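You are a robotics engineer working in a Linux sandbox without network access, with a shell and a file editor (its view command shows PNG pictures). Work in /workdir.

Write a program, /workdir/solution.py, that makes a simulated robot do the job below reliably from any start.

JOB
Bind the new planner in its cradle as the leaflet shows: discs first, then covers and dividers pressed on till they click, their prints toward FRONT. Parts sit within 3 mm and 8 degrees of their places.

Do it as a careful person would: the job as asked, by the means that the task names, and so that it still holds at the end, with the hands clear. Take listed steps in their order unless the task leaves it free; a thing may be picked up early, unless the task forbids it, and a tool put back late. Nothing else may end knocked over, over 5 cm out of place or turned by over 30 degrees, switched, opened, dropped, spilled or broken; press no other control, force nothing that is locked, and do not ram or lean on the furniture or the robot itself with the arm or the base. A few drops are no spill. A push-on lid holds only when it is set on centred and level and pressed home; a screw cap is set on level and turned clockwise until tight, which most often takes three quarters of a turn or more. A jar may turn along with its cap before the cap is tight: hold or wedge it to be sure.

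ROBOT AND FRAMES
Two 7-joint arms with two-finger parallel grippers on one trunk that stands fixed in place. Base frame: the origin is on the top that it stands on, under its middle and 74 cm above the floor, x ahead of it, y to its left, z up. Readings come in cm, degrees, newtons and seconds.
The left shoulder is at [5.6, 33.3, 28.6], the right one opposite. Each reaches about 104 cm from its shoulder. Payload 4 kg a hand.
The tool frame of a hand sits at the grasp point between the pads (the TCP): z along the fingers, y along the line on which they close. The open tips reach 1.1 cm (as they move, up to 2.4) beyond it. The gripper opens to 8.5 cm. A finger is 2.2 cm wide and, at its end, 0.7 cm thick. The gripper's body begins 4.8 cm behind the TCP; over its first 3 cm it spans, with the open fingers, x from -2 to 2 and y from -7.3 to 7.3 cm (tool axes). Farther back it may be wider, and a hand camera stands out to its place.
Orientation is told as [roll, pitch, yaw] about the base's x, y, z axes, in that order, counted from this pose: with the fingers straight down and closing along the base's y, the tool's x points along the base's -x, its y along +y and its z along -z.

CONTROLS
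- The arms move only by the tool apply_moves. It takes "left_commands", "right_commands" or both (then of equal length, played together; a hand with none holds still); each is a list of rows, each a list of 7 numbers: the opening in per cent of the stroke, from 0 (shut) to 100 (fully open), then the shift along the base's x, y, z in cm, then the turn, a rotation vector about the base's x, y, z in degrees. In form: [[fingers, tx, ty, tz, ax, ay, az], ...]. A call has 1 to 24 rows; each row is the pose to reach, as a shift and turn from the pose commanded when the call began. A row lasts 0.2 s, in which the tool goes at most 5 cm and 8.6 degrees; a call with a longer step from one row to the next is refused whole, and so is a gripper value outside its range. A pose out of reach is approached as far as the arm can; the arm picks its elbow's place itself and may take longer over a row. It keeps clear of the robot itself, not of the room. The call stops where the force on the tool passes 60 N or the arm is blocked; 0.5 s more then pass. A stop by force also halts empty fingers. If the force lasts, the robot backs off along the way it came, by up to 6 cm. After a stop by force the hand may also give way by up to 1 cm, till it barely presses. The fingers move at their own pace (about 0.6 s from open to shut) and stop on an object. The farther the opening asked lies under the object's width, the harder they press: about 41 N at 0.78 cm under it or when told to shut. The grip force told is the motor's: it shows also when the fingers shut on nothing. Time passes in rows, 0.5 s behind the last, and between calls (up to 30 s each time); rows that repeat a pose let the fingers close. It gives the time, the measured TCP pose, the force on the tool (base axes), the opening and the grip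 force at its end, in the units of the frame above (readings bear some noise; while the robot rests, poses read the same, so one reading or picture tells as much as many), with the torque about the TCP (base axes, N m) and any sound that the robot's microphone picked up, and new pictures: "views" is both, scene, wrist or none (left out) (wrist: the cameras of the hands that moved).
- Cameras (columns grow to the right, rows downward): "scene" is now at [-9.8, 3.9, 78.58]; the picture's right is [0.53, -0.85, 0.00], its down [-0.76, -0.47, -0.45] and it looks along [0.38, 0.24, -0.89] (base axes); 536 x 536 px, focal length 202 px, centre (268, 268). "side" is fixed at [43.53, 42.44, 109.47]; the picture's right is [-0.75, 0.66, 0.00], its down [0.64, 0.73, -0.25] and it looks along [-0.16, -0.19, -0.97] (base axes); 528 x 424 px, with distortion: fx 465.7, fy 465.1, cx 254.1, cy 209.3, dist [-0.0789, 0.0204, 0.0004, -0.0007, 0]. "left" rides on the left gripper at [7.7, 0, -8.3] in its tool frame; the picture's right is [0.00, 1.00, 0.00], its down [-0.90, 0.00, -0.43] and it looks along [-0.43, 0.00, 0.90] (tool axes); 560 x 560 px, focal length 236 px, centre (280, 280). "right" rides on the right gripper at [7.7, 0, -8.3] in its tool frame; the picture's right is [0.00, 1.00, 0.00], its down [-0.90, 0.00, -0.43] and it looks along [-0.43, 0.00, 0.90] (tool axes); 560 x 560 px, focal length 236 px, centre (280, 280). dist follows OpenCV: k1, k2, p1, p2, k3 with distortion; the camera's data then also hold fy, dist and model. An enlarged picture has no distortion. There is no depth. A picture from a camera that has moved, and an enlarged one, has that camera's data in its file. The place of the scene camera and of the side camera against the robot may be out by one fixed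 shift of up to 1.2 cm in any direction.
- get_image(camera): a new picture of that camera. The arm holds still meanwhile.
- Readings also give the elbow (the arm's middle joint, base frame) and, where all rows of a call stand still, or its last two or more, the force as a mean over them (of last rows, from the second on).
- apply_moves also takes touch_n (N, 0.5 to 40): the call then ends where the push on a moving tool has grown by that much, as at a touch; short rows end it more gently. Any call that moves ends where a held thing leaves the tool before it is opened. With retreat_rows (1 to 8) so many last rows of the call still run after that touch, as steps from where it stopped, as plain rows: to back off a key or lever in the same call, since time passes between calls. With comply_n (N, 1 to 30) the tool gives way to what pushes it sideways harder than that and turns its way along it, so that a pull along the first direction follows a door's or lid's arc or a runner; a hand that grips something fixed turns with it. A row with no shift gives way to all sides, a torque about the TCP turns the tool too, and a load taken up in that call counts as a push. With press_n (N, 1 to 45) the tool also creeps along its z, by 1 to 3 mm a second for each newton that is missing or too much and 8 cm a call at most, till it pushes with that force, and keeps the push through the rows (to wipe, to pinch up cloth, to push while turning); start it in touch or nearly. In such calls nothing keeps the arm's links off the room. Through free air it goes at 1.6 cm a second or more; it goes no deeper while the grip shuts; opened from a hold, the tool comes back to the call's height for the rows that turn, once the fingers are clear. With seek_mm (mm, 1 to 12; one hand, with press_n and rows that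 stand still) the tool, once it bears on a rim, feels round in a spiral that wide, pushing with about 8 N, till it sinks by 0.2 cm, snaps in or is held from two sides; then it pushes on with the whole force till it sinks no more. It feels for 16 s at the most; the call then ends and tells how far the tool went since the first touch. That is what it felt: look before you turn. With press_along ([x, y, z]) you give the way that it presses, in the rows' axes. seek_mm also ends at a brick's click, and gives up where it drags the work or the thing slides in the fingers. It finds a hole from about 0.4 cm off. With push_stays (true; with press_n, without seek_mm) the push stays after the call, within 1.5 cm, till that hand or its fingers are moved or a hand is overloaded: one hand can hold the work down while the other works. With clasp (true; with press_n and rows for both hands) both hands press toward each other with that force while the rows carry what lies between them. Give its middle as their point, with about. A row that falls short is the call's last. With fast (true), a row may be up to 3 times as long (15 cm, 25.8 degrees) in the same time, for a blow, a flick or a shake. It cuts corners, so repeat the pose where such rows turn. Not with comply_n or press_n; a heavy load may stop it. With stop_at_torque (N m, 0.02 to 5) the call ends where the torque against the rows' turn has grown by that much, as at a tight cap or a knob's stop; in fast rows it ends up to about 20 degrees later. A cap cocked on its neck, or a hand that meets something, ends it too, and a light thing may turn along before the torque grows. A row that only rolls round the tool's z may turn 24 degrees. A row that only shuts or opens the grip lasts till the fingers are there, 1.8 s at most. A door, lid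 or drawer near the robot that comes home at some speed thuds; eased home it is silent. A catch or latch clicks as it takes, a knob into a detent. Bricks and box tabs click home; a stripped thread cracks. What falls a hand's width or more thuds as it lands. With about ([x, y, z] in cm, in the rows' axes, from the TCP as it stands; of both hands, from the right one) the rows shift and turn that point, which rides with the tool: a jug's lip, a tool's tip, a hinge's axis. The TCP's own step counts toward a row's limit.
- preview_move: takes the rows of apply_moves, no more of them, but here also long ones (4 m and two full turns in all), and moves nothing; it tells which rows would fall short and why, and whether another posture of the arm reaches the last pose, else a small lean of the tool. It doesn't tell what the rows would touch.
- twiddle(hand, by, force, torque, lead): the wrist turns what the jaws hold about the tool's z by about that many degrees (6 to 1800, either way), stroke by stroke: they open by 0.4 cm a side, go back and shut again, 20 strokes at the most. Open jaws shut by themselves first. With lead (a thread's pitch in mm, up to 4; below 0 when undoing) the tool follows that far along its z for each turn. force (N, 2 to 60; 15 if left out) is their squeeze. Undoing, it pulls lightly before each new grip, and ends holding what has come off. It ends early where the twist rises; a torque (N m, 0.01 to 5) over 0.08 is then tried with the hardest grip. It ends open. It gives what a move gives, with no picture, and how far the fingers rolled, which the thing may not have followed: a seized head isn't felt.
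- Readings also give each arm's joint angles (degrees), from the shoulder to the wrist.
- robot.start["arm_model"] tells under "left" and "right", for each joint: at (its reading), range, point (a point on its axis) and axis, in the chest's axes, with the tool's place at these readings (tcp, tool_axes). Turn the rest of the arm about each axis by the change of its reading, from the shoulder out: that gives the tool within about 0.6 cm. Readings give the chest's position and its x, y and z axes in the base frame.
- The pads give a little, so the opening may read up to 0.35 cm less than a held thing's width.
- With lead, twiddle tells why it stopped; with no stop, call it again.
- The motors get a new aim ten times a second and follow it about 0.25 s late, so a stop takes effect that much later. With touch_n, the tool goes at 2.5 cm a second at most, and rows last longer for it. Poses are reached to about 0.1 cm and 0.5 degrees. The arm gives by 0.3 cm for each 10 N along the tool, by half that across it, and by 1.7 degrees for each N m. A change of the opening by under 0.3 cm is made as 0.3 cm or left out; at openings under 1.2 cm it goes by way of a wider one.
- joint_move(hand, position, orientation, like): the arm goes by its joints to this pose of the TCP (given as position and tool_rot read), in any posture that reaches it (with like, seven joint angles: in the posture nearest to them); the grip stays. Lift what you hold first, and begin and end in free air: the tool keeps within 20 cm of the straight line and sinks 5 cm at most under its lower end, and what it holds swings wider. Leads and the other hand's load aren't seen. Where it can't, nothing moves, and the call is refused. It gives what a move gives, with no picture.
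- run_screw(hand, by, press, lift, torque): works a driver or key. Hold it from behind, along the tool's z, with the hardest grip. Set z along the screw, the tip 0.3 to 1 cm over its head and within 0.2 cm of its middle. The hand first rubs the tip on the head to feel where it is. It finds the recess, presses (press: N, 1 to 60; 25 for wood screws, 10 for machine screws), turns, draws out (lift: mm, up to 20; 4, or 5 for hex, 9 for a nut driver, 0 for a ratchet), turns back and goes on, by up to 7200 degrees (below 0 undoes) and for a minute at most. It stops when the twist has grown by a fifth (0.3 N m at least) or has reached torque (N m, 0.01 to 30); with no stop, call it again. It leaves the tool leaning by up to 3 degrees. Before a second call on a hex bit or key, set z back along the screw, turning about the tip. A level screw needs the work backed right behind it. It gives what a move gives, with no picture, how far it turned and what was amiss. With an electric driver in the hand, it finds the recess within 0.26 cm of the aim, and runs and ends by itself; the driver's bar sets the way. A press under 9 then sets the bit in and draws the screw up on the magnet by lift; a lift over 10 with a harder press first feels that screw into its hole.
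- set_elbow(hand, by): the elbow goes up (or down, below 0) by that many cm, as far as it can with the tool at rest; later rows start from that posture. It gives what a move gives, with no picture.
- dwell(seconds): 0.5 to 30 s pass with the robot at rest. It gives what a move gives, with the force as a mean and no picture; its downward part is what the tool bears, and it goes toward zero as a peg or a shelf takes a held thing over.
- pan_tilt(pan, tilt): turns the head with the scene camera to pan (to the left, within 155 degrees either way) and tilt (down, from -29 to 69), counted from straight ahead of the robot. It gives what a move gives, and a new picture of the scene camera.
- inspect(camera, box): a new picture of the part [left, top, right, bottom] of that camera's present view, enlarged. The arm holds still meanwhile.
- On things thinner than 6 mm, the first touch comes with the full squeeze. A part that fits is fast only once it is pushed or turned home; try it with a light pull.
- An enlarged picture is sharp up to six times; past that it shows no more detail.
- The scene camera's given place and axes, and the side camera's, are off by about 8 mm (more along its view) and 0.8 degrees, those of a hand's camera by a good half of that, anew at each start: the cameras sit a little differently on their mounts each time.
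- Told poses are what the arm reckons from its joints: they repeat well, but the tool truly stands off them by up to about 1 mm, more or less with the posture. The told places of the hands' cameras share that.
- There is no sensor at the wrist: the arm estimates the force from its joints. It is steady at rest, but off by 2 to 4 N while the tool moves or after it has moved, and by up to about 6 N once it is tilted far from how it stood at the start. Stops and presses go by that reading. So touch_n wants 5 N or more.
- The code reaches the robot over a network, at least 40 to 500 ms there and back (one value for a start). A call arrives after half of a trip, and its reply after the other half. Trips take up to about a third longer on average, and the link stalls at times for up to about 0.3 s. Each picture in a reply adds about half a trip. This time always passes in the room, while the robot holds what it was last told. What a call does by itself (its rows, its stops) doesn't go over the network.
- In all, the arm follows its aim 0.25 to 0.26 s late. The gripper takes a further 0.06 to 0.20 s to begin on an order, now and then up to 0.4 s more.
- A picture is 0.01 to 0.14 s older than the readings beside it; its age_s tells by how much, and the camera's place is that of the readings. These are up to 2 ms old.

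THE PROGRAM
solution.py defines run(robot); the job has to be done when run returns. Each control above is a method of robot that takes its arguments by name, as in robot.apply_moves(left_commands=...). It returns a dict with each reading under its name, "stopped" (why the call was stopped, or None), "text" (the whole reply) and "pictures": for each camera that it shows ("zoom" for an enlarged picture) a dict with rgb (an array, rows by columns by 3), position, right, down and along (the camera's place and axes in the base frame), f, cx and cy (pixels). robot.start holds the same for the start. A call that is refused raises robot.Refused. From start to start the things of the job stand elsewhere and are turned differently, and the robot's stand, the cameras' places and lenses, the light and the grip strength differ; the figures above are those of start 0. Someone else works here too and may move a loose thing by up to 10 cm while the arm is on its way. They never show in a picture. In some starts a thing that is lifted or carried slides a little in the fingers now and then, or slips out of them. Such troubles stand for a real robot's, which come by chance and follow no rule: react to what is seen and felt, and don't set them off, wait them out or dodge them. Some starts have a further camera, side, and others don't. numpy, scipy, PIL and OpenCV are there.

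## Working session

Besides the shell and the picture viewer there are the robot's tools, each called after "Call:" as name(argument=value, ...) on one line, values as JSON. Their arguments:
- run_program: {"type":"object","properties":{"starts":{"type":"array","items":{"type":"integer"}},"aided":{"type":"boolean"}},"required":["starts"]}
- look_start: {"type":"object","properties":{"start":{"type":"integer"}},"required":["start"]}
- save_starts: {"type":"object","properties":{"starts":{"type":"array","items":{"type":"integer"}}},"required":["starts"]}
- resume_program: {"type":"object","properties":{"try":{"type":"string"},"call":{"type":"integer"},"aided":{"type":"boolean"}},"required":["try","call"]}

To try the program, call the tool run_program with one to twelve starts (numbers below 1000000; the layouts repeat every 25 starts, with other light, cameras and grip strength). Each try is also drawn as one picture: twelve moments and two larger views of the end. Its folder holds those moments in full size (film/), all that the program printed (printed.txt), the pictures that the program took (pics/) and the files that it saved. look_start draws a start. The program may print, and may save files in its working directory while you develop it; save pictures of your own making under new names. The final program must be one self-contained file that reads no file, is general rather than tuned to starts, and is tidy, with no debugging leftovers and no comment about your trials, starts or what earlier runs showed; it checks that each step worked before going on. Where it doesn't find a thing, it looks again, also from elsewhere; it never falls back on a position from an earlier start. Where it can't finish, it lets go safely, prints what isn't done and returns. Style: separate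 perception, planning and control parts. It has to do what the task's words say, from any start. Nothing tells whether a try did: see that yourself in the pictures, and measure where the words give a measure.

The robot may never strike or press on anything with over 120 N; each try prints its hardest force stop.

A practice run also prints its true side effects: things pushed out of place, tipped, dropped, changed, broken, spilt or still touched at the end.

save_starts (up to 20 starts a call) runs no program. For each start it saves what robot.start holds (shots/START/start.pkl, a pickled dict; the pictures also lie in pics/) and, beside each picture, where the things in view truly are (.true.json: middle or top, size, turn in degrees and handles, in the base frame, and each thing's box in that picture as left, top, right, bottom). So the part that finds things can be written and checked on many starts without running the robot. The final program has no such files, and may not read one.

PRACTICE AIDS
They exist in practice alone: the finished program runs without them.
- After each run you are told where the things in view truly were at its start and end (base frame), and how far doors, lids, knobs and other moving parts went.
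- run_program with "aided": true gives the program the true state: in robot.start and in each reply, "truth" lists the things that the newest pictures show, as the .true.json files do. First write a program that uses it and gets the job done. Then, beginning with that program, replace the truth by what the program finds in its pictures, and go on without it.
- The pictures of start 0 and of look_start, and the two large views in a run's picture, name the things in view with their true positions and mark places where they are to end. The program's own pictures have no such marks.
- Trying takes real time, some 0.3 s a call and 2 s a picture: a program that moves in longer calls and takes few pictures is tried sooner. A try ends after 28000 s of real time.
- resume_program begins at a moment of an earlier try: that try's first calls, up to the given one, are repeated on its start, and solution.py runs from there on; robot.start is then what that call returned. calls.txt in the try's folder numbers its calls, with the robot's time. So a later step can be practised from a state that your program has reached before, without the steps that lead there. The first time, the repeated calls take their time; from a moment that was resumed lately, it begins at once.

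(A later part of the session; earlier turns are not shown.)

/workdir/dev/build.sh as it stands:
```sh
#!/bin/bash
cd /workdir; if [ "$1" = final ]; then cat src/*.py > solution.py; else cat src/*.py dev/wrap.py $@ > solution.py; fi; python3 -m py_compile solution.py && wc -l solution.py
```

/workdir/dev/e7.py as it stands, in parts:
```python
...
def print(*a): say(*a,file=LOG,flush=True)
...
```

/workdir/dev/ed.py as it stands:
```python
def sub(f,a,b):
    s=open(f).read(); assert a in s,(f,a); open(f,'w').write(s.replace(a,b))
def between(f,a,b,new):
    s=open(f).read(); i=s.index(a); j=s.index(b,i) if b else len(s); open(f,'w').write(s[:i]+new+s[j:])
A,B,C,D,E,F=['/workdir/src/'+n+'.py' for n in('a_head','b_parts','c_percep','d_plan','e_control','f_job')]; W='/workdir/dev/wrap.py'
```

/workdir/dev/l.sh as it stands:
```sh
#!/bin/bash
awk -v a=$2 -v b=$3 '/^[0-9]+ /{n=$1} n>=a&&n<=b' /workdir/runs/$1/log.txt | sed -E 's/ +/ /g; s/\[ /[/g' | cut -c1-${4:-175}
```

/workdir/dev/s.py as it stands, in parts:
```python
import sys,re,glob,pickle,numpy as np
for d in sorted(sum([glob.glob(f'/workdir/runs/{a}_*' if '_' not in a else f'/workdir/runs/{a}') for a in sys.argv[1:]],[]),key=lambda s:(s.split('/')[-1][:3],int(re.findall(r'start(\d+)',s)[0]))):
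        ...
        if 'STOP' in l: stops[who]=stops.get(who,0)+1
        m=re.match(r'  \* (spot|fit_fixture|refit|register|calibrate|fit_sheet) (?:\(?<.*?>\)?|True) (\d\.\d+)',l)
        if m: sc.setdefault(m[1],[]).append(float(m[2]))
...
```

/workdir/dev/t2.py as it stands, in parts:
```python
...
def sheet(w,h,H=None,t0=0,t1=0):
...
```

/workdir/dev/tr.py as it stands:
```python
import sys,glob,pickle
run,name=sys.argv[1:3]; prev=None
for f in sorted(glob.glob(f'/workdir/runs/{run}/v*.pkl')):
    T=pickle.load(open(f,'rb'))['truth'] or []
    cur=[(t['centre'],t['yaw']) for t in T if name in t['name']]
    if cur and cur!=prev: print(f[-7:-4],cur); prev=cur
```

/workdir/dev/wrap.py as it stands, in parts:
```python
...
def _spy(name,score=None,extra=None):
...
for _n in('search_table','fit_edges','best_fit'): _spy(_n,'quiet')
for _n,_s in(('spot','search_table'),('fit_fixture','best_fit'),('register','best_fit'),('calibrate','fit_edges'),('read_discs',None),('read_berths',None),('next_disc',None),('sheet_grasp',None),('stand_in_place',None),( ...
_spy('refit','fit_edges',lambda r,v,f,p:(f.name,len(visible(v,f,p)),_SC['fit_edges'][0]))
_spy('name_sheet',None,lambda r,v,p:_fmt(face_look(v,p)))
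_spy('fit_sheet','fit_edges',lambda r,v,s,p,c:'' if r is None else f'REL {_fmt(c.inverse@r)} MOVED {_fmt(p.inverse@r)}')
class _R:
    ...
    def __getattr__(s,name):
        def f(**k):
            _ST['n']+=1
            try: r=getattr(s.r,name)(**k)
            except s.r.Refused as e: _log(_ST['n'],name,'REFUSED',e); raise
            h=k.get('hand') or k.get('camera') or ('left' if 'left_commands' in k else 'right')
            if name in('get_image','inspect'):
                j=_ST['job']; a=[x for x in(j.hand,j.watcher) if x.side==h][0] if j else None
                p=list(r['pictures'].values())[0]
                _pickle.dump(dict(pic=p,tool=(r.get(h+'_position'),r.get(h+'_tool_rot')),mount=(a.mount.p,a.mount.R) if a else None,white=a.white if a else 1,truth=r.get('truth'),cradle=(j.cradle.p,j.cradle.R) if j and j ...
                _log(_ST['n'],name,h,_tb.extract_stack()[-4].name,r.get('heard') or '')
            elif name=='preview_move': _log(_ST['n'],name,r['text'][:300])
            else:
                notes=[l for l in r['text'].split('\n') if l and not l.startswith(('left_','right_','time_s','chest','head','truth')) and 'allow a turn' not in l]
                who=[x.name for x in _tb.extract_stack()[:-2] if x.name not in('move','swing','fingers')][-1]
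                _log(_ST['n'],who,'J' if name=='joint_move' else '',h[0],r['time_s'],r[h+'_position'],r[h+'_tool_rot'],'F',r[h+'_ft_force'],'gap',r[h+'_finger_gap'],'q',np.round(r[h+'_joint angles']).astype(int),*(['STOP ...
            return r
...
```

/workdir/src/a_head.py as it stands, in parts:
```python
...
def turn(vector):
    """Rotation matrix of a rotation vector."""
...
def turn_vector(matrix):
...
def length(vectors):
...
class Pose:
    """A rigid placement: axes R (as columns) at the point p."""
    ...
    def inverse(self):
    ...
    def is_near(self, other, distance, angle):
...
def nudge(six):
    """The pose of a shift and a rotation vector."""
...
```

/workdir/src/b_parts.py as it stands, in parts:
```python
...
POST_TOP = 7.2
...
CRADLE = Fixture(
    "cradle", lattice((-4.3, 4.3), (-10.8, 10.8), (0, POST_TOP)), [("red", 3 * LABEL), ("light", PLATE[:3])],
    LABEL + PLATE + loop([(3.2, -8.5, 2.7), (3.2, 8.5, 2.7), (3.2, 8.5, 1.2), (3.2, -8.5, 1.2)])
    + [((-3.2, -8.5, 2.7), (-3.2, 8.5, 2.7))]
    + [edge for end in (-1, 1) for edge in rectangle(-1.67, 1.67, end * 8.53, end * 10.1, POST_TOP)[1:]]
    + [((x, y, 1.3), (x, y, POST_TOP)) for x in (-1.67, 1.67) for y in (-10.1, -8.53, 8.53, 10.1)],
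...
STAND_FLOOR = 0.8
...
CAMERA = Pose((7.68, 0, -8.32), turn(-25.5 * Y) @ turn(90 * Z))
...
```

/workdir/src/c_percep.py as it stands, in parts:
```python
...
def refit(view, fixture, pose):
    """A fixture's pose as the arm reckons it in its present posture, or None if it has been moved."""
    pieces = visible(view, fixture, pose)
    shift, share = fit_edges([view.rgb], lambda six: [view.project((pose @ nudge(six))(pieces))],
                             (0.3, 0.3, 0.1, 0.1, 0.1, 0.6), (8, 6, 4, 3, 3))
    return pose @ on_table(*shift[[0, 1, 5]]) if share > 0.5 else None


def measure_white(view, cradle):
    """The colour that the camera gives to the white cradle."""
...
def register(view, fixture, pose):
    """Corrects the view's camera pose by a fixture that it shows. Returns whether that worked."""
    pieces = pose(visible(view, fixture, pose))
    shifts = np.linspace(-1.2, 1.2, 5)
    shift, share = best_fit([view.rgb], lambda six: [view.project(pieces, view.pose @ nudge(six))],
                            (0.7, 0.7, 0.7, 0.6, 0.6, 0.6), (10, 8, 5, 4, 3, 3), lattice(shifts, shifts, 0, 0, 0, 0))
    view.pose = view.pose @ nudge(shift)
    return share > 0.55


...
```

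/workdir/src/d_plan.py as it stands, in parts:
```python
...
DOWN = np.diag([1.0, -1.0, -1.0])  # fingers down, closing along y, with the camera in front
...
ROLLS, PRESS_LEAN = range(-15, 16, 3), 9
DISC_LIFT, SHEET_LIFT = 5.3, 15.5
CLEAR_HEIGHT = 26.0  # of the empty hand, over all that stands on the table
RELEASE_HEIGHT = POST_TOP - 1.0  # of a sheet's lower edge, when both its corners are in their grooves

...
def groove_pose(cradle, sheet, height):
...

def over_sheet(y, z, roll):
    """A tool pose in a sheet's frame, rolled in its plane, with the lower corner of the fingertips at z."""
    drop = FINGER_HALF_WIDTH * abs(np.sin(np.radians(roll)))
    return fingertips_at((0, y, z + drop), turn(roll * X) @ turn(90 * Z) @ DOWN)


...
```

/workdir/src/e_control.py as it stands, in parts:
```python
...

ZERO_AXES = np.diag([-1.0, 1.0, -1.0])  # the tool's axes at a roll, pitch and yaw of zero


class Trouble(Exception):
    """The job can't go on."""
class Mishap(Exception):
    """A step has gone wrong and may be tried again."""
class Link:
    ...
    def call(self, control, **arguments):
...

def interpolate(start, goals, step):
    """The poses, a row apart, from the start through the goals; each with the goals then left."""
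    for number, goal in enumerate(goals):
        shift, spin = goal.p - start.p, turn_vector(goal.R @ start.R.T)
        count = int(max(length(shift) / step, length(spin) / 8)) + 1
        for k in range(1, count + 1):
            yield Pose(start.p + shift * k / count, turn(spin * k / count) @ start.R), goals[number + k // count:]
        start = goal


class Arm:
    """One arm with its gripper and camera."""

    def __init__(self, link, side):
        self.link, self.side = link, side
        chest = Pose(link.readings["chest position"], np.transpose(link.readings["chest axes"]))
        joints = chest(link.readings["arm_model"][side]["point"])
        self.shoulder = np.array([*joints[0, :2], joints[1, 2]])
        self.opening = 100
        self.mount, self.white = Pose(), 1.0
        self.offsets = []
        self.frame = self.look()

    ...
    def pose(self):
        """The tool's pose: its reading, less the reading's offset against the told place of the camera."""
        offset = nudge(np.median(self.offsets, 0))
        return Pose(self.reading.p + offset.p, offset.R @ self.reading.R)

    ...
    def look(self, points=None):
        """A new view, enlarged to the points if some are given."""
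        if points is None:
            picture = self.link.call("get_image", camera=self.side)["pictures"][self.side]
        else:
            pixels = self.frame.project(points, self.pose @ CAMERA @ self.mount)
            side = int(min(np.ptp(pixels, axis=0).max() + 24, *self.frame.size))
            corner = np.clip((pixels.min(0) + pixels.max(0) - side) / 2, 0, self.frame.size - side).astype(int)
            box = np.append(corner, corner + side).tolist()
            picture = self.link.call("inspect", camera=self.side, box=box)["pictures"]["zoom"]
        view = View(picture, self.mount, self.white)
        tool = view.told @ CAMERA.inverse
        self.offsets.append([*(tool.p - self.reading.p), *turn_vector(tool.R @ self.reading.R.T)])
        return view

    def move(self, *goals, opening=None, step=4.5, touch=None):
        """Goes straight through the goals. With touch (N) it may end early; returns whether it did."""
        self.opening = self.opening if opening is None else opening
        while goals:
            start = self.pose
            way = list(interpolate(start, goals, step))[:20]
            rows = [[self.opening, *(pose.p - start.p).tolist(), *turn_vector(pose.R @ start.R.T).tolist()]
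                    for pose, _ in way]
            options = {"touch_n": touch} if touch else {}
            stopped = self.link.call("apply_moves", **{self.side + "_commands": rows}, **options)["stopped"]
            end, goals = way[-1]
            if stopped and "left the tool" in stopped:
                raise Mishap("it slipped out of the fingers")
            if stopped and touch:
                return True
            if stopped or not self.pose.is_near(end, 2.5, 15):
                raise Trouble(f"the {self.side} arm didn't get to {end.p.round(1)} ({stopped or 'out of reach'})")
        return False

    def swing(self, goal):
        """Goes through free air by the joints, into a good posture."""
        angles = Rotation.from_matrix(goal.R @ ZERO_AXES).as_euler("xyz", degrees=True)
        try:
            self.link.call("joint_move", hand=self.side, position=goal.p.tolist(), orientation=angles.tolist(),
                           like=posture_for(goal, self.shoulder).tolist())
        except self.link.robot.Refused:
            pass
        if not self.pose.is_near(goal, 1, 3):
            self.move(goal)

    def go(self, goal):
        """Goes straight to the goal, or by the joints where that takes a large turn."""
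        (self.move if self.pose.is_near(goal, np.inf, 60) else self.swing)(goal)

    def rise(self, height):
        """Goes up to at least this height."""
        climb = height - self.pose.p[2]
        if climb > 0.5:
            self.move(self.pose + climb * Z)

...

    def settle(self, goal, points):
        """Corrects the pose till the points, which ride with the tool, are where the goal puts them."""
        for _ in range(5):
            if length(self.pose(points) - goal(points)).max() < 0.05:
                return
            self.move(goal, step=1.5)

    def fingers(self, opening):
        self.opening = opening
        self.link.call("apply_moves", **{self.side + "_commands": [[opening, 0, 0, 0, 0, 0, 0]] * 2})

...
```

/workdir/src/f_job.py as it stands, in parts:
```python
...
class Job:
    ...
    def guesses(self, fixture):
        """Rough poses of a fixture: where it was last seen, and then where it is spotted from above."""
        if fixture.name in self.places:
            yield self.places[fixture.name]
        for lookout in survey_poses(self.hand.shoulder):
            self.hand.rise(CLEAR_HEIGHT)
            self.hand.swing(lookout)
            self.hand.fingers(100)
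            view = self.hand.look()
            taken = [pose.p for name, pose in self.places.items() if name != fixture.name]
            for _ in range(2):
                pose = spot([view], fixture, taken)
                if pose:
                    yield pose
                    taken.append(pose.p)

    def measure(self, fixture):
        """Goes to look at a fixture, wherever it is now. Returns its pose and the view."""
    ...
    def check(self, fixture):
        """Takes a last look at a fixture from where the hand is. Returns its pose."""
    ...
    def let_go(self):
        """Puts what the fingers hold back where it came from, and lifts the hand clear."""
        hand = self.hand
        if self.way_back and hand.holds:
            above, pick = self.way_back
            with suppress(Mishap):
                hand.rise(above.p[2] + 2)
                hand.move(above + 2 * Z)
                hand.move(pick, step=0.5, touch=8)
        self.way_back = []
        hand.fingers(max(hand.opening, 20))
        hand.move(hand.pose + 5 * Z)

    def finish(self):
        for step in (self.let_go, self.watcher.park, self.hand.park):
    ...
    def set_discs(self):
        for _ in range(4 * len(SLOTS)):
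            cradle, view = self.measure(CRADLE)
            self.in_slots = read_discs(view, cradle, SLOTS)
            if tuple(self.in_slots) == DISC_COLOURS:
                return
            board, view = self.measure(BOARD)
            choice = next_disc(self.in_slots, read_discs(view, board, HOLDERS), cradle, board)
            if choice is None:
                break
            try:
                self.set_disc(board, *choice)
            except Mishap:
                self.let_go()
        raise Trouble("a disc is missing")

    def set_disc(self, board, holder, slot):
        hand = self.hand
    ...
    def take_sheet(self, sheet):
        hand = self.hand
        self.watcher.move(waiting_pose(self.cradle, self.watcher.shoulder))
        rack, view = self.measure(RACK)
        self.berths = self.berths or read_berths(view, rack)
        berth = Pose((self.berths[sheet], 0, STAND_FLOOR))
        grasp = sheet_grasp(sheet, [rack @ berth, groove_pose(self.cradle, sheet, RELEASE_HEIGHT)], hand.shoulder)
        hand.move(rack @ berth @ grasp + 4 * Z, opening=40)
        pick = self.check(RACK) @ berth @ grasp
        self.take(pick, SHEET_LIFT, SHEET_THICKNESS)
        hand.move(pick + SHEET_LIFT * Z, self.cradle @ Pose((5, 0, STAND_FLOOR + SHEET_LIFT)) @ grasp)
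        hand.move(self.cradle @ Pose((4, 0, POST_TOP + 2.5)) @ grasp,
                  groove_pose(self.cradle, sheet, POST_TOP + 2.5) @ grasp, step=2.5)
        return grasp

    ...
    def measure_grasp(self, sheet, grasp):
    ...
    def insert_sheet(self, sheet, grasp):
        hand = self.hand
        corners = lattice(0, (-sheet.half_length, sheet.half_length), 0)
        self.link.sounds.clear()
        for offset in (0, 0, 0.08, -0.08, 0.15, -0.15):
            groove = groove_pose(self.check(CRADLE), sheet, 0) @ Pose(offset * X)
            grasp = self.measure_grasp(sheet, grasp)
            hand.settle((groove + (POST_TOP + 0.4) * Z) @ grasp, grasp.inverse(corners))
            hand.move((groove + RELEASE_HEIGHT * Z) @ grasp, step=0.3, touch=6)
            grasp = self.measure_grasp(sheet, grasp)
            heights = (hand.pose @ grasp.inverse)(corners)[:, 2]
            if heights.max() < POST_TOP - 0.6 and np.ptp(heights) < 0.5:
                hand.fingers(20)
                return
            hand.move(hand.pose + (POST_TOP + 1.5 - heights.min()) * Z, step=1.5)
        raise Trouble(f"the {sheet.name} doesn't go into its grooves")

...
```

```bash
cd /workdir
cat > dev/x2.py <<'E'
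def _run(robot):
    job=Job(robot); h=job.watcher; T=[]
    P=Pose((18.6,-36.2,21),turn(14*X)@turn(90*Z)@DOWN)
    h.swing(P+(5,0,8)); h.move(P+2*Z); h.move(P); h.look(); h.look()
    def rel(tag):
        p=h.look().told@CAMERA.inverse; print(tag,p.p-P.p,turn_vector(p.R@P.R.T),np.array(h.link.readings['right_joint angles']))
    def step(six,n=1,**k): h.link.call('apply_moves',right_commands=[[100,*six]]*n,**k)
    rel('start')
    for _ in range(2): step([0]*6,2); rel('zero')
    for s in (1,-1):
        for _ in range(5): step([.05*s,0,0,0,0,0]); rel(f'x{s:+}')
    for s in (1,-1):
        for _ in range(4): step([0,0,0,0,.15*s,0]); rel(f'ry{s:+}')
    for s in (1,-1):
        for _ in range(3): step([0,0,0,0,0,.15*s]); rel(f'rz{s:+}')
    for _ in range(8): step([0,0,-.2,0,0,0]); rel('z')
    step([0,0,1.6,0,0,0]); rel('up')
    for _ in range(3):
        step([0,0,1,0,0,0]); step([0,0,-1,0,0,0]); rel('updown')
E
dev/build.sh dev/x2.py
```

```text
1071 solution.py
```

Call:
run_program(starts=[6], aided=true)

```text
start 6: the program ran to its end; ended at 52 s after 87 calls; force stops 0; side effects: none; picture: runs/017_start6/film.png
truly, at the start (base frame, cm): binding cradle middle [18.0, -32.0, 3.6], turned 90.0 degrees; gold binding disc middle [26.3, -56.9, 3.0], turned 179.0 degrees; red binding disc middle [26.1, -70.4, 3.0], turned 179.0 degrees; gold binding disc middle [18.3, -59.0, 3.0], turned 179.0 degrees; red binding disc middle [18.2, -63.5, 3.0], turned 179.0 degrees; gold binding disc middle [26.2, -65.9, 3.0], turned 179.0 degrees; red binding disc middle [26.2, -61.4, 3.0], turned 179.0 degrees; gold binding disc middle [18.2, -68.0, 3.0], turned 179.0 degrees; plain cover middle [26.1, 0.5, 7.2], turned 92.0 degrees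; december divider middle [17.7, 0.2, 7.4], turned 92.0 degrees; november divider middle [29.9, 0.6, 7.3], turned 92.0 degrees; october divider middle [13.1, 0.0, 7.4], turned 92.0 degrees; floral cover middle [21.9, 0.3, 7.2], turned 92.0 degrees; disc board middle [22.1, -63.6, 1.0], turned 89.0 degrees; cover rack middle [21.7, 0.3, 1.7], turned 92.0 degrees
truly, at the end (base frame, cm): binding cradle middle [18.0, -32.0, 3.6], turned 90.0 degrees; gold binding disc middle [26.3, -56.9, 3.0], turned 179.0 degrees; red binding disc middle [26.1, -70.4, 3.0], turned 179.0 degrees; gold binding disc middle [18.3, -59.0, 3.0], turned 179.0 degrees; red binding disc middle [18.2, -63.5, 3.0], turned 179.0 degrees; gold binding disc middle [26.2, -65.9, 3.0], turned 179.0 degrees; red binding disc middle [26.2, -61.4, 3.0], turned 179.0 degrees; gold binding disc middle [18.2, -68.0, 3.0], turned 179.0 degrees; plain cover middle [26.1, 0.5, 7.2], turned 92.0 degrees; december divider middle [17.7, 0.2, 7.4], turned 92.0 degrees; november divider middle [29.9, 0.6, 7.3], turned 92.0 degrees; october divider middle [13.1, 0.0, 7.4], turned 92.0 degrees; floral cover middle [21.9, 0.3, 7.2], turned 92.0 degrees; binding leaflet middle [-11.3, -29.8, 13.3], turned 91.0 degrees; disc board middle [22.1, -63.6, 1.0], turned 89.0 degrees; cover rack middle [21.7, 0.3, 1.7], turned 92.0 degrees
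[ 0.2  -0.    0.06] [-0.19 -0.06  0.01] [-31.5 -12.5   6.8 138.4 -10.7  62.8 133.5]
x-1 [ 0.13 -0.07  0.06] [-0.15 -0.07  0.01] [-31.6 -12.5   7.  138.4 -10.6  62.9 133.7]
x-1 [0.05 0.02 0.04] [-0.21 -0.07  0.01] [-31.5 -12.7   6.9 138.5 -10.6  62.9 133.6]
ry+1 [0.05 0.03 0.04] [-0.21 -0.07  0.01] [-31.5 -12.7   6.9 138.5 -10.6  62.9 133.6]
ry+1 [0.05 0.03 0.04] [-0.2  -0.06  0.01] [-31.5 -12.7   6.9 138.5 -10.6  62.9 133.6]
ry+1 [0.05 0.03 0.04] [-0.21 -0.06  0.01] [-31.5 -12.7   6.9 138.5 -10.6  62.9 133.6]
ry+1 [0.06 0.04 0.03] [-0.11  0.42 -0.03] [-31.4 -12.3   6.7 138.3 -10.4  63.1 133.1]
ry-1 [0.07 0.04 0.03] [-0.12  0.4  -0.04] [-31.5 -12.3   6.7 138.3 -10.4  63.1 133.2]
ry-1 [0.07 0.04 0.03] [-0.12  0.4  -0.04] [-31.5 -12.3   6.7 138.3 -10.4  63.1 133.2]
ry-1 [0.05 0.01 0.06] [-0.22 -0.16 -0.05] [-31.5 -12.9   7.1 138.7 -10.6  62.8 133.8]
ry-1 [0.08 0.02 0.04] [-0.18 -0.08  0.01] [-31.5 -12.7   6.9 138.5 -10.6  62.8 133.6]
rz+1 [0.08 0.02 0.04] [-0.19 -0.09  0.01] [-31.5 -12.7   6.9 138.5 -10.6  62.8 133.6]
rz+1 [0.08 0.01 0.04] [-0.18 -0.09  0.01] [-31.5 -12.7   6.9 138.5 -10.6  62.8 133.6]
rz+1 [0.1  0.03 0.05] [-0.19 -0.05  0.54] [-31.3 -12.6   6.9 138.5 -10.5  62.9 134. ]
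rz-1 [0.1  0.03 0.05] [-0.19 -0.05  0.53] [-31.4 -12.6   6.9 138.5 -10.5  62.9 134. ]
rz-1 [0.08 0.03 0.02] [-0.18 -0.08 -0.  ] [-31.5 -12.6   7.  138.5 -10.6  62.8 133.6]
rz-1 [0.08 0.03 0.02] [-0.19 -0.08  0.01] [-31.5 -12.7   7.  138.5 -10.6  62.8 133.6]
z [ 0.09  0.02 -0.14] [-0.18 -0.06  0.  ] [-31.4 -12.4   7.  138.7 -10.6  62.4 133.8]
z [ 0.1   0.02 -0.35] [-0.17 -0.05  0.02] [-31.4 -12.2   7.1 139.1 -10.7  61.9 133.9]
z [ 0.13  0.01 -0.51] [-0.17 -0.06  0.  ] [-31.4 -11.9   7.1 139.3 -10.7  61.4 134.1]
z [ 0.1   0.   -0.71] [-0.17 -0.05  0.01] [-31.3 -11.6   7.2 139.6 -10.8  60.8 134.2]
z [ 0.11 -0.01 -0.92] [-0.17 -0.04  0.01] [-31.3 -11.4   7.3 139.9 -10.9  60.3 134.4]
z [ 0.11  0.   -1.12] [-0.18 -0.06  0.  ] [-31.3 -11.1   7.4 140.2 -11.   59.7 134.6]
z [ 0.1   0.02 -1.36] [-0.19 -0.07  0.02] [-31.3 -10.8   7.4 140.5 -11.   59.2 134.8]
z [ 0.09 -0.01 -1.58] [-0.16 -0.06  0.03] [-31.2 -10.5   7.5 140.8 -11.1  58.6 135. ]
up [0.07 0.   0.09] [-0.24 -0.12  0.02] [-31.1 -12.9   7.2 138.5 -10.5  63.  133.4]
updown [ 0.08 -0.    0.09] [-0.14 -0.04  0.02] [-30.8 -12.6   7.5 138.4 -10.5  63.  133.4]
updown [0.07 0.04 0.09] [-0.14 -0.03  0.03] [-30.6 -12.6   7.7 138.5 -10.4  62.9 133.4]
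updown [0.06 0.03 0.08] [-0.15 -0.04  0.02] [-30.4 -12.6   7.9 138.5 -10.4  62.9 133.3]
```

```bash
cd /workdir; head -12 runs/017_start6/printed.txt | cut -c1-50
```

```text
start [0.07 0.03 0.05] [-0.18 -0.05  0.02] [-31.6 
zero [0.07 0.03 0.06] [-0.2  -0.07  0.01] [-31.6 -
zero [0.07 0.03 0.06] [-0.2  -0.07  0.01] [-31.6 -
x+1 [0.07 0.03 0.06] [-0.2  -0.06  0.01] [-31.6 -1
x+1 [0.21 0.01 0.06] [-0.19 -0.05  0.01] [-31.5 -1
x+1 [0.21 0.01 0.06] [-0.19 -0.06  0.  ] [-31.5 -1
x+1 [0.21 0.01 0.06] [-0.19 -0.06  0.  ] [-31.5 -1
x+1 [ 0.33 -0.    0.04] [-0.19 -0.06  0.02] [-31.4
x-1 [ 0.33 -0.    0.04] [-0.2  -0.08  0.01] [-31.4
x-1 [ 0.2  -0.    0.06] [-0.19 -0.07  0.  ] [-31.5
x-1 [ 0.2  -0.    0.06] [-0.19 -0.06  0.01] [-31.5
x-1 [ 0.13 -0.07  0.06] [-0.15 -0.07  0.01] [-31.6
```

```bash
cd /workdir
cat > /tmp/e.py <<'E'
exec(open('/workdir/dev/ed.py').read())
between(E,'def interpolate','class Arm','''def interpolate(start, goals, step):
    """The poses, a row apart, from the start through the goals.

    The last row is short, since the arm lands exactly only after a short one.
    """
    for goal in goals:
        shift, spin = goal.p - start.p, turn_vector(goal.R @ start.R.T)
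        count = int(max(length(shift) / step, length(spin) / 8)) + 1
        shares = list(np.arange(1, count + 1) / count)
        if goal is goals[-1] and length(shift) / count > 0.8:
            shares.insert(-1, 1 - 0.4 / length(shift))
        yield from (Pose(start.p + shift * share, turn(spin * share) @ start.R) for share in shares)
        start = goal


''')
between(E,'    def move(self','    def swing','''    def move(self, *goals, opening=None, step=4.5, touch=None):
        """Goes straight through the goals. With touch (N) it may end early; returns whether it did."""
        self.opening = self.opening if opening is None else opening
        options = {"touch_n": touch} if touch else {}
        way = [self.pose, *interpolate(self.pose, goals, step)]
        for first in range(0, len(way) - 1, ROWS_IN_A_CALL):
            start, *poses = way[first:first + ROWS_IN_A_CALL + 1]
            rows = [[self.opening, *(pose.p - start.p).tolist(), *turn_vector(pose.R @ start.R.T).tolist()]
                    for pose in poses]
            stopped = self.drive("apply_moves", **{self.side + "_commands": rows}, **options)
            if stopped and "left the tool" in stopped:
                raise Mishap("it slipped out of the fingers")
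            if stopped and touch:
                return True
            if stopped or not self.pose.is_near(poses[-1], 2.5, 15):
                raise Trouble(f"the {self.side} arm fell short ({stopped or 'out of reach'})")
        return False

''')
sub(E,'''            self.link.call("joint_move", hand=self.side, position=goal.p.tolist(), orientation=angles.tolist(),
                           like=''','''            self.drive("joint_move", hand=self.side, position=goal.p.tolist(), orientation=angles.tolist(),
                       like=''')
sub(E,'self.link.call("apply_moves", **{self.side + "_commands": [[opening','self.drive("apply_moves", **{self.side + "_commands": [[opening')
sub(E,'''    def move(self''','''    def drive(self, control, **arguments):
        """Calls a control that moves the arm. Returns why it was stopped, or None."""
        self.seen_at = None
        return self.link.call(control, **arguments)["stopped"]

    def move(self''')
sub(E,'''        """The tool's pose: its reading, less the reading's offset against the told place of the camera."""
        offset = nudge(np.median(self.offsets, 0))
        return Pose(''','''        """The tool's pose: by its camera's place, or after a move by its reading, which is offset from that."""
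        offset = nudge(np.median(self.offsets, 0))
        return self.seen_at or Pose(''')
sub(E,'self.offsets = []','self.seen_at, self.offsets = None, []')
sub(E,'tool = view.told @ CAMERA.inverse','tool = self.seen_at = view.told @ CAMERA.inverse')
sub(E,"yaw of zero\n","yaw of zero\nROWS_IN_A_CALL = 24\n")
between(E,'    def settle','    def fingers','')
between(E,'    def go(self','    def rise','''    def go(self, goal):
        """Goes up, across and down to the goal; across by the joints where that takes a large turn."""
        self.rise(goal.p[2])
        drop = self.pose.p[2] - goal.p[2]
        (self.move if self.pose.is_near(goal, np.inf, 60) else self.swing)(goal + drop * Z)
        if drop > 0.5:
            self.move(goal)

''')
sub(D,'DISC_LIFT, SHEET_LIFT = 5.3, 15.5','DISC_LIFT, SHEET_LIFT = 5.3, 19.0')
sub(D,'RELEASE_HEIGHT =','HOVER_HEIGHT = POST_TOP + 2.5  # of a sheet\'s lower edge, while it is measured\nRELEASE_HEIGHT =')
sub(D,'def over_sheet','''def sheet_route(berth, cradle):
    """A sheet's way from where it stands, round those that are bound, to the front of the cradle."""
    x, y, _ = cradle.inverse(berth.p)
    height = STAND_FLOOR + SHEET_LIFT
    return [berth + SHEET_LIFT * Z, cradle @ Pose((max(x, 4), 0.85 * y, height)), cradle @ Pose((4, 0, height))]


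def over_sheet''')
sub(C,"if share > 0.5 else None\n\n\ndef measure_white","if share > 0.6 and nudge(shift).is_near(Pose(), 0.6, 1) else None\n\n\ndef measure_white")
sub(C,"return share > 0.55\n","return share > 0.6\n")
between(F,'        hand.move(pick + SHEET_LIFT','        return grasp','''        hand.move(*[pose @ grasp for pose in sheet_route(pick @ grasp.inverse, self.cradle)])
        cradle = self.check(CRADLE)
        hand.move(cradle @ Pose((4, 0, HOVER_HEIGHT)) @ grasp, groove_pose(cradle, sheet, HOVER_HEIGHT) @ grasp,
                  step=2.5)
''')
between(F,'        for offset in (0, 0, 0.08','''        raise Trouble(f"the {sheet.name} doesn't go''','''        for offset in (0, 0.08, -0.08, 0, 0.16, -0.16):
            groove = groove_pose(self.check(CRADLE), sheet, 0) @ Pose(offset * X)
            grasp = self.measure_grasp(sheet, grasp)
            hand.move(*[groove @ grasp + height * Z for height in (POST_TOP + 0.8, RELEASE_HEIGHT)], step=0.35, touch=6)
            grasp = self.measure_grasp(sheet, grasp)
            heights = (hand.pose @ grasp.inverse)(corners)[:, 2]
            if heights.max() < POST_TOP - 0.6 and np.ptp(heights) < 0.5:
                hand.fingers(20)
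                return
            hand.move(hand.pose + (HOVER_HEIGHT - heights.min()) * Z, step=1.5)
''')
sub(F,'''                    self.let_go()
            else:
                raise Trouble(f"the {sheet.name} couldn't''','''                    self.let_go()
                    self.measure(CRADLE)
            else:
                raise Trouble(f"the {sheet.name} couldn't''')
sub(F,'''        hand.move(hand.pose + 5 * Z)

    def finish''','''        hand.rise(CLEAR_HEIGHT)

    def finish''')
sub(W,"not in('move','swing','fingers')","not in('move','swing','fingers','drive','go','rise')")
sub(W,"('spot','search_table'),","")
sub(W,"_spy('name_sheet'","_spy('search_table'); _spy('name_sheet'")
E
python3 /tmp/e.py; sed -i "s/(spot|fit_fixture/(search_table|fit_fixture/" dev/s.py; dev/build.sh
```

```text
1068 solution.py
```

Call:
run_program(starts=[0,6,7,8,3,5], aided=true)

```text
start 0: the program ran to its end; ended at 221 s after 137 calls; force stops 0; side effects: none; picture: runs/018_start0/film.png
truly, at the start (base frame, cm): binding cradle middle [18.0, 23.0, 3.6], turned 90.0 degrees; gold binding disc middle [25.3, -1.1, 3.0], turned -178.0 degrees; red binding disc middle [25.8, -14.6, 3.0], turned -178.0 degrees; gold binding disc middle [17.4, -3.6, 3.0], turned -178.0 degrees; red binding disc middle [17.5, -8.1, 3.0], turned -178.0 degrees; gold binding disc middle [25.6, -10.1, 3.0], turned -178.0 degrees; red binding disc middle [25.4, -5.6, 3.0], turned -178.0 degrees; gold binding disc middle [17.7, -12.6, 3.0], turned -178.0 degrees; plain cover middle [25.3, 52.7, 7.2], turned 73.0 degrees; december divider middle [17.3, 55.1, 7.4], turned 73.0 degrees; november divider middle [29.0, 51.6, 7.3], turned 73.0 degrees;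 october divider middle [12.9, 56.4, 7.4], turned 73.0 degrees; floral cover middle [21.3, 53.9, 7.2], turned 73.0 degrees; disc board middle [21.4, -8.0, 1.0], turned 92.0 degrees; cover rack middle [21.1, 54.0, 1.7], turned 73.0 degrees
truly, at the end (base frame, cm): binding cradle middle [18.0, 23.0, 3.6], turned 90.0 degrees; gold binding disc middle [17.9, 15.4, 3.4], turned 0.0 degrees; red binding disc middle [18.1, 28.1, 3.4], turned 180.0 degrees; gold binding disc middle [18.1, 20.4, 3.4], turned -180.0 degrees; red binding disc middle [18.1, 17.9, 3.4], turned -180.0 degrees; gold binding disc middle [18.0, 30.6, 3.4], turned 0.0 degrees; red binding disc middle [25.7, 12.2, 0.3], turned -94.0 degrees; gold binding disc middle [18.1, 25.5, 3.4], turned -180.0 degrees; plain cover middle [25.3, 52.7, 7.2], turned 73.0 degrees; december divider middle [17.3, 55.1, 7.4], turned 73.0 degrees; november divider middle [29.0, 51.6, 7.3], turned 73.0 degrees; october divider middle [12.9, 56.4, 7.4], turned 73.0 degrees; floral cover middle [21.3, 53.9, 7.2], turned 73.0 degrees
Stopped, since a disc is missing. Not done: red disc 4, plain cover, December divider, November divider, October divider, floral cover.

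start 6: the program ran to its end; ended at 420 s after 269 calls; force stops 0; side effects: none; picture: runs/018_start6/film.png
truly, at the start (base frame, cm): binding cradle middle [18.0, -32.0, 3.6], turned 90.0 degrees; gold binding disc middle [26.3, -56.9, 3.0], turned 179.0 degrees; red binding disc middle [26.1, -70.4, 3.0], turned 179.0 degrees; gold binding disc middle [18.3, -59.0, 3.0], turned 179.0 degrees; red binding disc middle [18.2, -63.5, 3.0], turned 179.0 degrees; gold binding disc middle [26.2, -65.9, 3.0], turned 179.0 degrees; red binding disc middle [26.2, -61.4, 3.0], turned 179.0 degrees; gold binding disc middle [18.2, -68.0, 3.0], turned 179.0 degrees; plain cover middle [26.1, 0.5, 7.2], turned 92.0 degrees; december divider middle [17.7, 0.2, 7.4], turned 92.0 degrees; november divider middle [29.9, 0.6, 7.3], turned 92.0 degrees; october divider middle [13.1, 0.0, 7.4], turned 92.0 degrees; floral cover middle [21.9, 0.3, 7.2], turned 92.0 degrees; disc board middle [22.1, -63.6, 1.0], turned 89.0 degrees; cover rack middle [21.7, 0.3, 1.7], turned 92.0 degrees
truly, at the end (base frame, cm): binding cradle middle [26.1, -27.6, 3.6], turned 92.0 degrees; gold binding disc middle [26.2, -35.2, 3.4], turned 2.0 degrees; red binding disc middle [26.2, -27.6, 3.4], turned -178.0 degrees; gold binding disc middle [26.0, -30.1, 3.4], turned -178.0 degrees; red binding disc middle [25.9, -22.5, 3.4], turned -178.0 degrees; gold binding disc middle [25.8, -20.0, 3.4], turned 3.0 degrees; red binding disc middle [26.3, -32.7, 3.4], turned -177.0 degrees; gold binding disc middle [25.9, -25.1, 3.4], turned -178.0 degrees; plain cover middle [24.9, -27.6, 10.7], turned 92.0 degrees; december divider middle [25.5, -27.6, 11.1], turned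 92.0 degrees; november divider middle [26.1, -27.6, 11.1], turned 92.0 degrees; october divider middle [26.7, -27.6, 11.1], turned 92.0 degrees; floral cover middle [27.3, -27.5, 10.7], turned 92.0 degrees

start 7: the program ran to its end; ended at 215 s after 136 calls; force stops 0; side effects: pl disc0 on the floor; picture: runs/018_start7/film.png
truly, at the start (base frame, cm): binding cradle middle [18.0, -27.0, 3.6], turned 90.0 degrees; gold binding disc middle [25.3, -49.2, 3.0], turned -169.0 degrees; red binding disc middle [27.9, -62.5, 3.0], turned -169.0 degrees; gold binding disc middle [17.9, -53.0, 3.0], turned -169.0 degrees; red binding disc middle [18.8, -57.4, 3.0], turned -169.0 degrees; gold binding disc middle [27.0, -58.1, 3.0], turned -169.0 degrees; red binding disc middle [26.2, -53.7, 3.0], turned -169.0 degrees; gold binding disc middle [19.6, -61.8, 3.0], turned -169.0 degrees; plain cover middle [25.5, -1.0, 7.2], turned 73.0 degrees; december divider middle [17.5, 1.4, 7.4], turned 73.0 degrees; november divider middle [29.2, -2.2, 7.3], turned 73.0 degrees; october divider middle [13.1, 2.7, 7.4], turned 73.0 degrees; floral cover middle [21.5, 0.2, 7.2], turned 73.0 degrees; cover rack middle [21.3, 0.2, 1.7], turned 73.0 degrees; disc board middle [22.6, -56.6, 1.0], turned 101.0 degrees
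truly, at the end (base frame, cm): 
Stopped, since a disc is missing. Not done: red disc 4, gold disc 5, plain cover, December divider, November divider, October divider, floral cover.

start 8: the program ran to its end; ended at 543 s after 304 calls; force stops 0; side effects: none; picture: runs/018_start8/film.png
truly, at the start (base frame, cm): binding cradle middle [18.0, 33.0, 3.6], turned 90.0 degrees; gold binding disc middle [24.9, 9.5, 3.0], turned -168.0 degrees; red binding disc middle [27.8, -3.7, 3.0], turned -168.0 degrees; gold binding disc middle [17.5, 5.6, 3.0], turned -168.0 degrees; red binding disc middle [18.5, 1.2, 3.0], turned -168.0 degrees; gold binding disc middle [26.8, 0.7, 3.0], turned -168.0 degrees; red binding disc middle [25.8, 5.1, 3.0], turned -168.0 degrees; gold binding disc middle [19.5, -3.2, 3.0], turned -168.0 degrees; plain cover middle [25.9, 58.6, 7.2], turned 70.0 degrees; december divider middle [18.1, 61.6, 7.4], turned 70.0 degrees; november divider middle [29.5, 57.3, 7.3], turned 70.0 degrees; october divider middle [13.8, 63.2, 7.4], turned 70.0 degrees; floral cover middle [22.0, 60.1, 7.2], turned 70.0 degrees; disc board middle [22.3, 2.0, 1.0], turned 102.0 degrees; cover rack middle [21.8, 60.2, 1.7], turned 70.0 degrees
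truly, at the end (base frame, cm): binding cradle middle [18.0, 33.0, 3.6], turned 90.0 degrees; gold binding disc middle [18.1, 25.4, 3.4], turned 0.0 degrees; red binding disc middle [18.0, 38.1, 3.4], turned -180.0 degrees; gold binding disc middle [18.1, 30.4, 3.4], turned 180.0 degrees; red binding disc middle [17.9, 33.0, 3.4], turned 180.0 degrees; gold binding disc middle [17.9, 40.6, 3.4], turned 0.0 degrees; red binding disc middle [18.1, 27.9, 3.4], turned -180.0 degrees; gold binding disc middle [18.1, 35.5, 3.4], turned -180.0 degrees; plain cover middle [16.8, 33.0, 10.7], turned 90.0 degrees; december divider middle [17.4, 33.0, 11.1], turned 90.0 degrees; november divider middle [18.0, 33.0, 11.1], turned 90.0 degrees; october divider middle [18.6, 33.0, 11.1], turned 90.0 degrees; floral cover middle [19.2, 33.0, 10.7], turned 90.0 degrees

start 3: the program ran to its end; ended at 355 s after 218 calls; force stops 0; side effects: none; picture: runs/018_start3/film.png
truly, at the start (base frame, cm): binding cradle middle [18.0, -27.0, 3.6], turned 90.0 degrees; gold binding disc middle [26.4, -51.8, 3.0], turned 179.0 degrees; red binding disc middle [26.0, -65.3, 3.0], turned 179.0 degrees; gold binding disc middle [18.3, -53.9, 3.0], turned 179.0 degrees; red binding disc middle [18.2, -58.4, 3.0], turned 179.0 degrees; gold binding disc middle [26.1, -60.8, 3.0], turned 179.0 degrees; red binding disc middle [26.3, -56.3, 3.0], turned 179.0 degrees; gold binding disc middle [18.1, -62.9, 3.0], turned 179.0 degrees; plain cover middle [25.7, 3.0, 7.2], turned 82.0 degrees; december divider middle [17.4, 4.2, 7.4], turned 82.0 degrees; november divider middle [29.5, 2.5, 7.3], turned 82.0 degrees; october divider middle [12.9, 4.9, 7.4],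 turned 82.0 degrees; floral cover middle [21.6, 3.6, 7.2], turned 82.0 degrees; cover rack middle [21.4, 3.7, 1.7], turned 82.0 degrees; disc board middle [22.1, -58.5, 1.0], turned 89.0 degrees
truly, at the end (base frame, cm): binding cradle middle [18.0, -27.0, 3.6], turned 90.0 degrees; gold binding disc middle [17.9, -34.6, 3.4], turned 0.0 degrees; red binding disc middle [18.1, -27.0, 3.4], turned -180.0 degrees; gold binding disc middle [18.1, -19.3, 3.4], turned 0.0 degrees; red binding disc middle [18.0, -21.9, 3.4], turned -180.0 degrees; gold binding disc middle [18.0, -29.5, 3.4], turned -179.0 degrees; red binding disc middle [18.1, -32.1, 3.4], turned -180.0 degrees; gold binding disc middle [18.2, -24.4, 3.4], turned 180.0 degrees; plain cover middle [25.6, 3.0, 7.2], turned 82.0 degrees; december divider middle [17.4, 4.2, 7.4], turned 82.0 degrees; november divider middle [29.5, 2.5, 7.3], turned 82.0 degrees; october divider middle [12.9, 4.9, 7.4], turned 82.0 degrees; floral cover middle [21.6, 3.6, 7.2], turned 82.0 degrees
Stopped, since the plain cover couldn't be taken. Not done: plain cover, December divider, November divider, October divider, floral cover.

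start 5: the program ran to its end; ended at 448 s after 262 calls; force stops 0; side effects: none; picture: runs/018_start5/film.png
truly, at the start (base frame, cm): binding cradle middle [18.0, 33.0, 3.6], turned 90.0 degrees; gold binding disc middle [25.3, 9.3, 3.0], turned -176.0 degrees; red binding disc middle [26.2, -4.2, 3.0], turned -176.0 degrees; gold binding disc middle [17.4, 6.5, 3.0], turned -176.0 degrees; red binding disc middle [17.8, 2.0, 3.0], turned -176.0 degrees; gold binding disc middle [25.9, 0.3, 3.0], turned -176.0 degrees; red binding disc middle [25.6, 4.8, 3.0], turned -176.0 degrees; gold binding disc middle [18.1, -2.5, 3.0], turned -176.0 degrees; plain cover middle [27.0, 61.0, 7.2], turned 76.0 degrees; december divider middle [18.9, 63.0, 7.4], turned 76.0 degrees; november divider middle [30.8, 60.1, 7.3], turned 76.0 degrees; october divider middle [14.5, 64.1, 7.4], turned 76.0 degrees; floral cover middle [23.0, 62.0, 7.2], turned 76.0 degrees; cover rack middle [22.8, 62.1, 1.7], turned 76.0 degrees; disc board middle [21.7, 2.3, 1.0], turned 94.0 degrees
truly, at the end (base frame, cm): binding cradle middle [18.0, 33.0, 3.6], turned 90.0 degrees; gold binding disc middle [18.2, 25.4, 3.4], turned 0.0 degrees; red binding disc middle [18.1, 38.1, 3.4], turned -180.0 degrees; gold binding disc middle [18.1, 30.4, 3.4], turned -180.0 degrees; red binding disc middle [18.0, 33.0, 3.4], turned -180.0 degrees; gold binding disc middle [18.2, 40.6, 3.4], turned 0.0 degrees; red binding disc middle [18.0, 27.9, 3.4], turned 180.0 degrees; gold binding disc middle [18.0, 35.6, 3.4], turned -180.0 degrees; plain cover middle [16.8, 33.0, 10.7], turned 90.0 degrees; december divider middle [17.4, 33.0, 11.1], turned 90.0 degrees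; november divider middle [18.0, 33.0, 11.1], turned 90.0 degrees; october divider middle [18.6, 33.0, 11.1], turned 90.0 degrees; floral cover middle [19.2, 33.0, 10.7], turned 90.0 degrees
```

```bash
cd /workdir; python3 dev/s.py 018
```

```text
018_start0 137 calls 220.8 s | stops {'set_disc': 1} | min search_ 0.35 registe 0.88 calibra 0.91 fit_fix 0.85 refit 0.85
      45:Mishap it slipped out of the fingers@set_disc
      133:Trouble a disc is missing@do
018_start3 218 calls 354.9 s | stops {} | min search_ 0.2 registe 0.86 calibra 0.92 fit_fix 0.9 refit 0.85
      148:Mishap the cradle isn't where it was@take_sheet
      167:Mishap the cradle isn't where it was@take_sheet
      186:Mishap the cradle isn't where it was@take_sheet
      205:Mishap the cradle isn't where it was@take_sheet
      214:Trouble the plain cover couldn't be taken@do
018_start5 262 calls 448.3 s | stops {'press_sheet': 5} | min search_ 0.2 registe 0.83 calibra 0.94 fit_fix 0.86 refit 0.6 fit_she 0.79
018_start6 269 calls 420.4 s | stops {'press_sheet': 5} | min search_ 0.25 registe 0.82 calibra 0.91 fit_fix 0.87 refit 0.63 fit_she 0.63
018_start7 136 calls 214.4 s | stops {'set_disc': 2} | min search_ 0.24 registe 0.92 calibra 0.95 fit_fix 0.91 refit 0.88
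      31:thud
      31:Mishap it slipped out of the fingers@set_disc
      92:Mishap it slipped out of the fingers@set_disc
      132:Trouble a disc is missing@do
018_start8 304 calls 543.1 s | stops {'set_disc': 1, 'press_sheet': 5, 'insert_sheet': 2} | min search_ 0.18 registe 0.82 calibra 0.92 fit_fix 0.87 refit 0.65 fit_she 0.87
      125:Mishap it slipped out of the fingers@set_disc
      209:Mishap the cradle isn't where it was@take_sheet
```

```bash
cd /workdir; python3 dev/tr.py 018_start6 cradle; dev/l.sh 018_start6 3 18 120 | grep -v register; for r in 018_start0:45 018_start7:31 018_start7:92 018_start8:125 016_start0:27 016_start8:69 016_start10:83; do n=${r#*:}; dev/l.sh ${r%:*} $((n-1)) $n 260 | sed -E 's/ q \[.*\] S/ S/; s/ q \[[^]]*\]//; s/F \[[^]]*\]//'; done; grep -B1 -A1 "refit" runs/018_start3/log.txt | grep refit | tail -4 | cut -c1-150
```

```text
001 [([18.0, -32.0, 3.6], 90.0)]
017 [([23.3, -29.1, 3.6], 93.0)]
021 [([26.1, -27.6, 3.6], 92.0)]
3 get_ready J l 7.8 [29.96, 33.01, 39.99] [-0.2, 0.1, -179.9] F [1.3, 0.0, 0.9] gap 8.51 q [-1 -10 0 98 0 92 0]
4 get_ready J r 13.1 [30.0, -32.98, 39.95] [0.0, 0.0, 179.9] F [0.6, -0.3, -1.2] gap 8.51 q [-1 -10 -1 98 0 92 0]
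5 get_image left get_ready 
6 get_image right get_ready 
 * search_table (<[9.6 -15.88 0. ] [0. 0. 6.]> 0.25) 
 * search_table (<[17.4 -32.1 0. ] [0. 0. 0.]> 0.47) 
7 park J l 17.2 [44.98, 44.62, 37.97] [0.2, -0.2, -179.9] F [0.6, -1.9, -1.3] gap 8.51 q [-16 13 1 78 0 89 17]
8 calibrate_on J r 22.4 [21.4, -32.08, 21.0] [0.0, 0.0, -89.9] F [-0.3, -1.0, -1.1] gap 8.51 q [6 -15 2 138 1 57 86]
9 inspect right calibrate_on 
10 calibrate_on J r 32.2 [21.37, -32.12, 20.96] [-0.1, -0.1, 90.0] F [1.5, -0.3, -0.1] gap 8.51 q [0 -15 -2 138 -1 56 -9
11 inspect right calibrate_on 
12 calibrate_on J r 37.7 [21.38, -32.08, 21.0] [0.1, -0.1, 179.8] F [-0.5, -1.3, 0.4] gap 8.51 q [4 -15 0 138 0 57 -4]
13 inspect right calibrate_on 
14 inspect right calibrate_on 
 * calibrate (<[17.87 -32. 0. ] [0. 0. 0.15]> <[-0.23 0.15 -1.16] [0.36 0.08 -0.07]>) 0.91 
15 measure r 40.3 [24.05, -31.95, 21.02] [-0.4, -29.9, -179.5] F [-1.0, -1.3, -1.5] gap 8.51 q [4 14 2 119 -1 77 0]
16 measure r 41.5 [23.85, -31.99, 13.06] [0.4, -30.0, -179.9] F [-0.8, -1.5, -0.1] gap 8.51 q [4 24 2 125 -1 61 0]
17 inspect right measure 
 * fit_fixture None 0.42 
18 guesses r 43.1 [23.9, -32.03, 26.03] [0.4, -29.8, -179.9] F [-0.9, -1.8, -0.8] gap 8.51 q [4 10 2 114 -1 87 -1]
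44 take l 84.2 [26.77, -5.47, 5.53] [0.2, -30.1, -177.7]  gap 0.48
45 set_disc l 86.2 [25.88, 15.36, 10.72] [0.6, -30.1, 179.7]  gap 0.0 STOP row 8 (left hand): the held thing left the tool; 
 !! Mishap it slipped out of the fingers ['set_discs', 'set_disc', 'move']
30 inspect right check 
 * refit <[17.99 -27.05 0. ] [0. 0. 0.2]> 0.88 ('cradle', 67, array([-0.02, 0.02, -0.01, 0.01, 0. , 0.07]))
31 set_disc r 62.6 [26.76, -34.6, 9.74] [-0.3, -30.1, -179.9]  gap 0.0 STOP row 1 (right hand): the held thing left the tool; heard: thud, thud
 !! Mishap it slipped out of the fingers ['set_discs', 'set_disc', 'move']
91 take r 147.5 [29.23, -62.18, 5.5] [-0.2, -30.0, -168.7]  gap 0.48
92 set_disc r 149.8 [26.77, -38.72, 10.75] [0.5, -30.1, 180.0]  gap 0.0 STOP row 8 (right hand): the held thing left the tool;
 !! Mishap it slipped out of the fingers ['set_discs', 'set_disc', 'move']
124 take l 208.2 [20.86, -2.82, 5.55] [0.0, -30.3, -167.4]  gap 0.48
125 set_disc l 209.8 [23.61, 6.75, 10.74] [0.3, -30.3, -173.0]  gap 0.0 STOP row 5 (left hand): the held thing left the tool; 
 !! Mishap it slipped out of the fingers ['set_discs', 'set_disc', 'move']
26 take l 59.0 [28.09, -0.93, 4.48] [0.0, -29.8, -177.6]  gap 0.53
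27 set_disc l 60.4 [28.36, 5.92, 9.81] [0.2, -29.7, -179.5]  gap 0.0 STOP row 4 (left hand): the held thing left the tool; 
 !! Mishap it slipped out of the fingers ['set_discs', 'set_disc', 'move']
68 take l 122.8 [18.96, 5.89, 5.47] [-0.1, -29.7, -167.6]  gap 0.48
69 set_disc l 124.6 [23.51, 12.85, 10.84] [0.0, -30.3, -174.5]  gap 0.0 STOP row 5 (left hand): the held thing left the tool; 
 !! Mishap it slipped out of the fingers ['set_discs', 'set_disc', 'move']
82 take r 153.1 [28.41, -69.37, 5.53] [-0.1, -30.2, -170.4]  gap 0.48
83 set_disc r 154.9 [27.79, -57.9, 10.81] [0.4, -29.7, -175.4]  gap 0.0 STOP row 5 (right hand): the held thing left the tool;
 !! Mishap it slipped out of the fingers ['set_discs', 'set_disc', 'move']
  * refit <[21.35  3.63  0.  ] [ 0.    0.   -7.92]> 0.92 ('cover rack', 45, array([-0.01, -0.04, -0.06,  0.01,  0.01,  0.03]))
  * refit None 0.45 ('cradle', 88, array([-0.06,  0.09, -0.  , -0.01,  0.01, -0.12]))
  * refit <[21.35  3.62  0.  ] [ 0.    0.   -7.89]> 0.92 ('cover rack', 45, array([-0.02, -0.03, -0.06,  0.01,  0.01,  0.07]))
  * refit None 0.47 ('cradle', 88, array([ 0.05,  0.02, -0.01, -0.01, -0.  , -0.55]))
```

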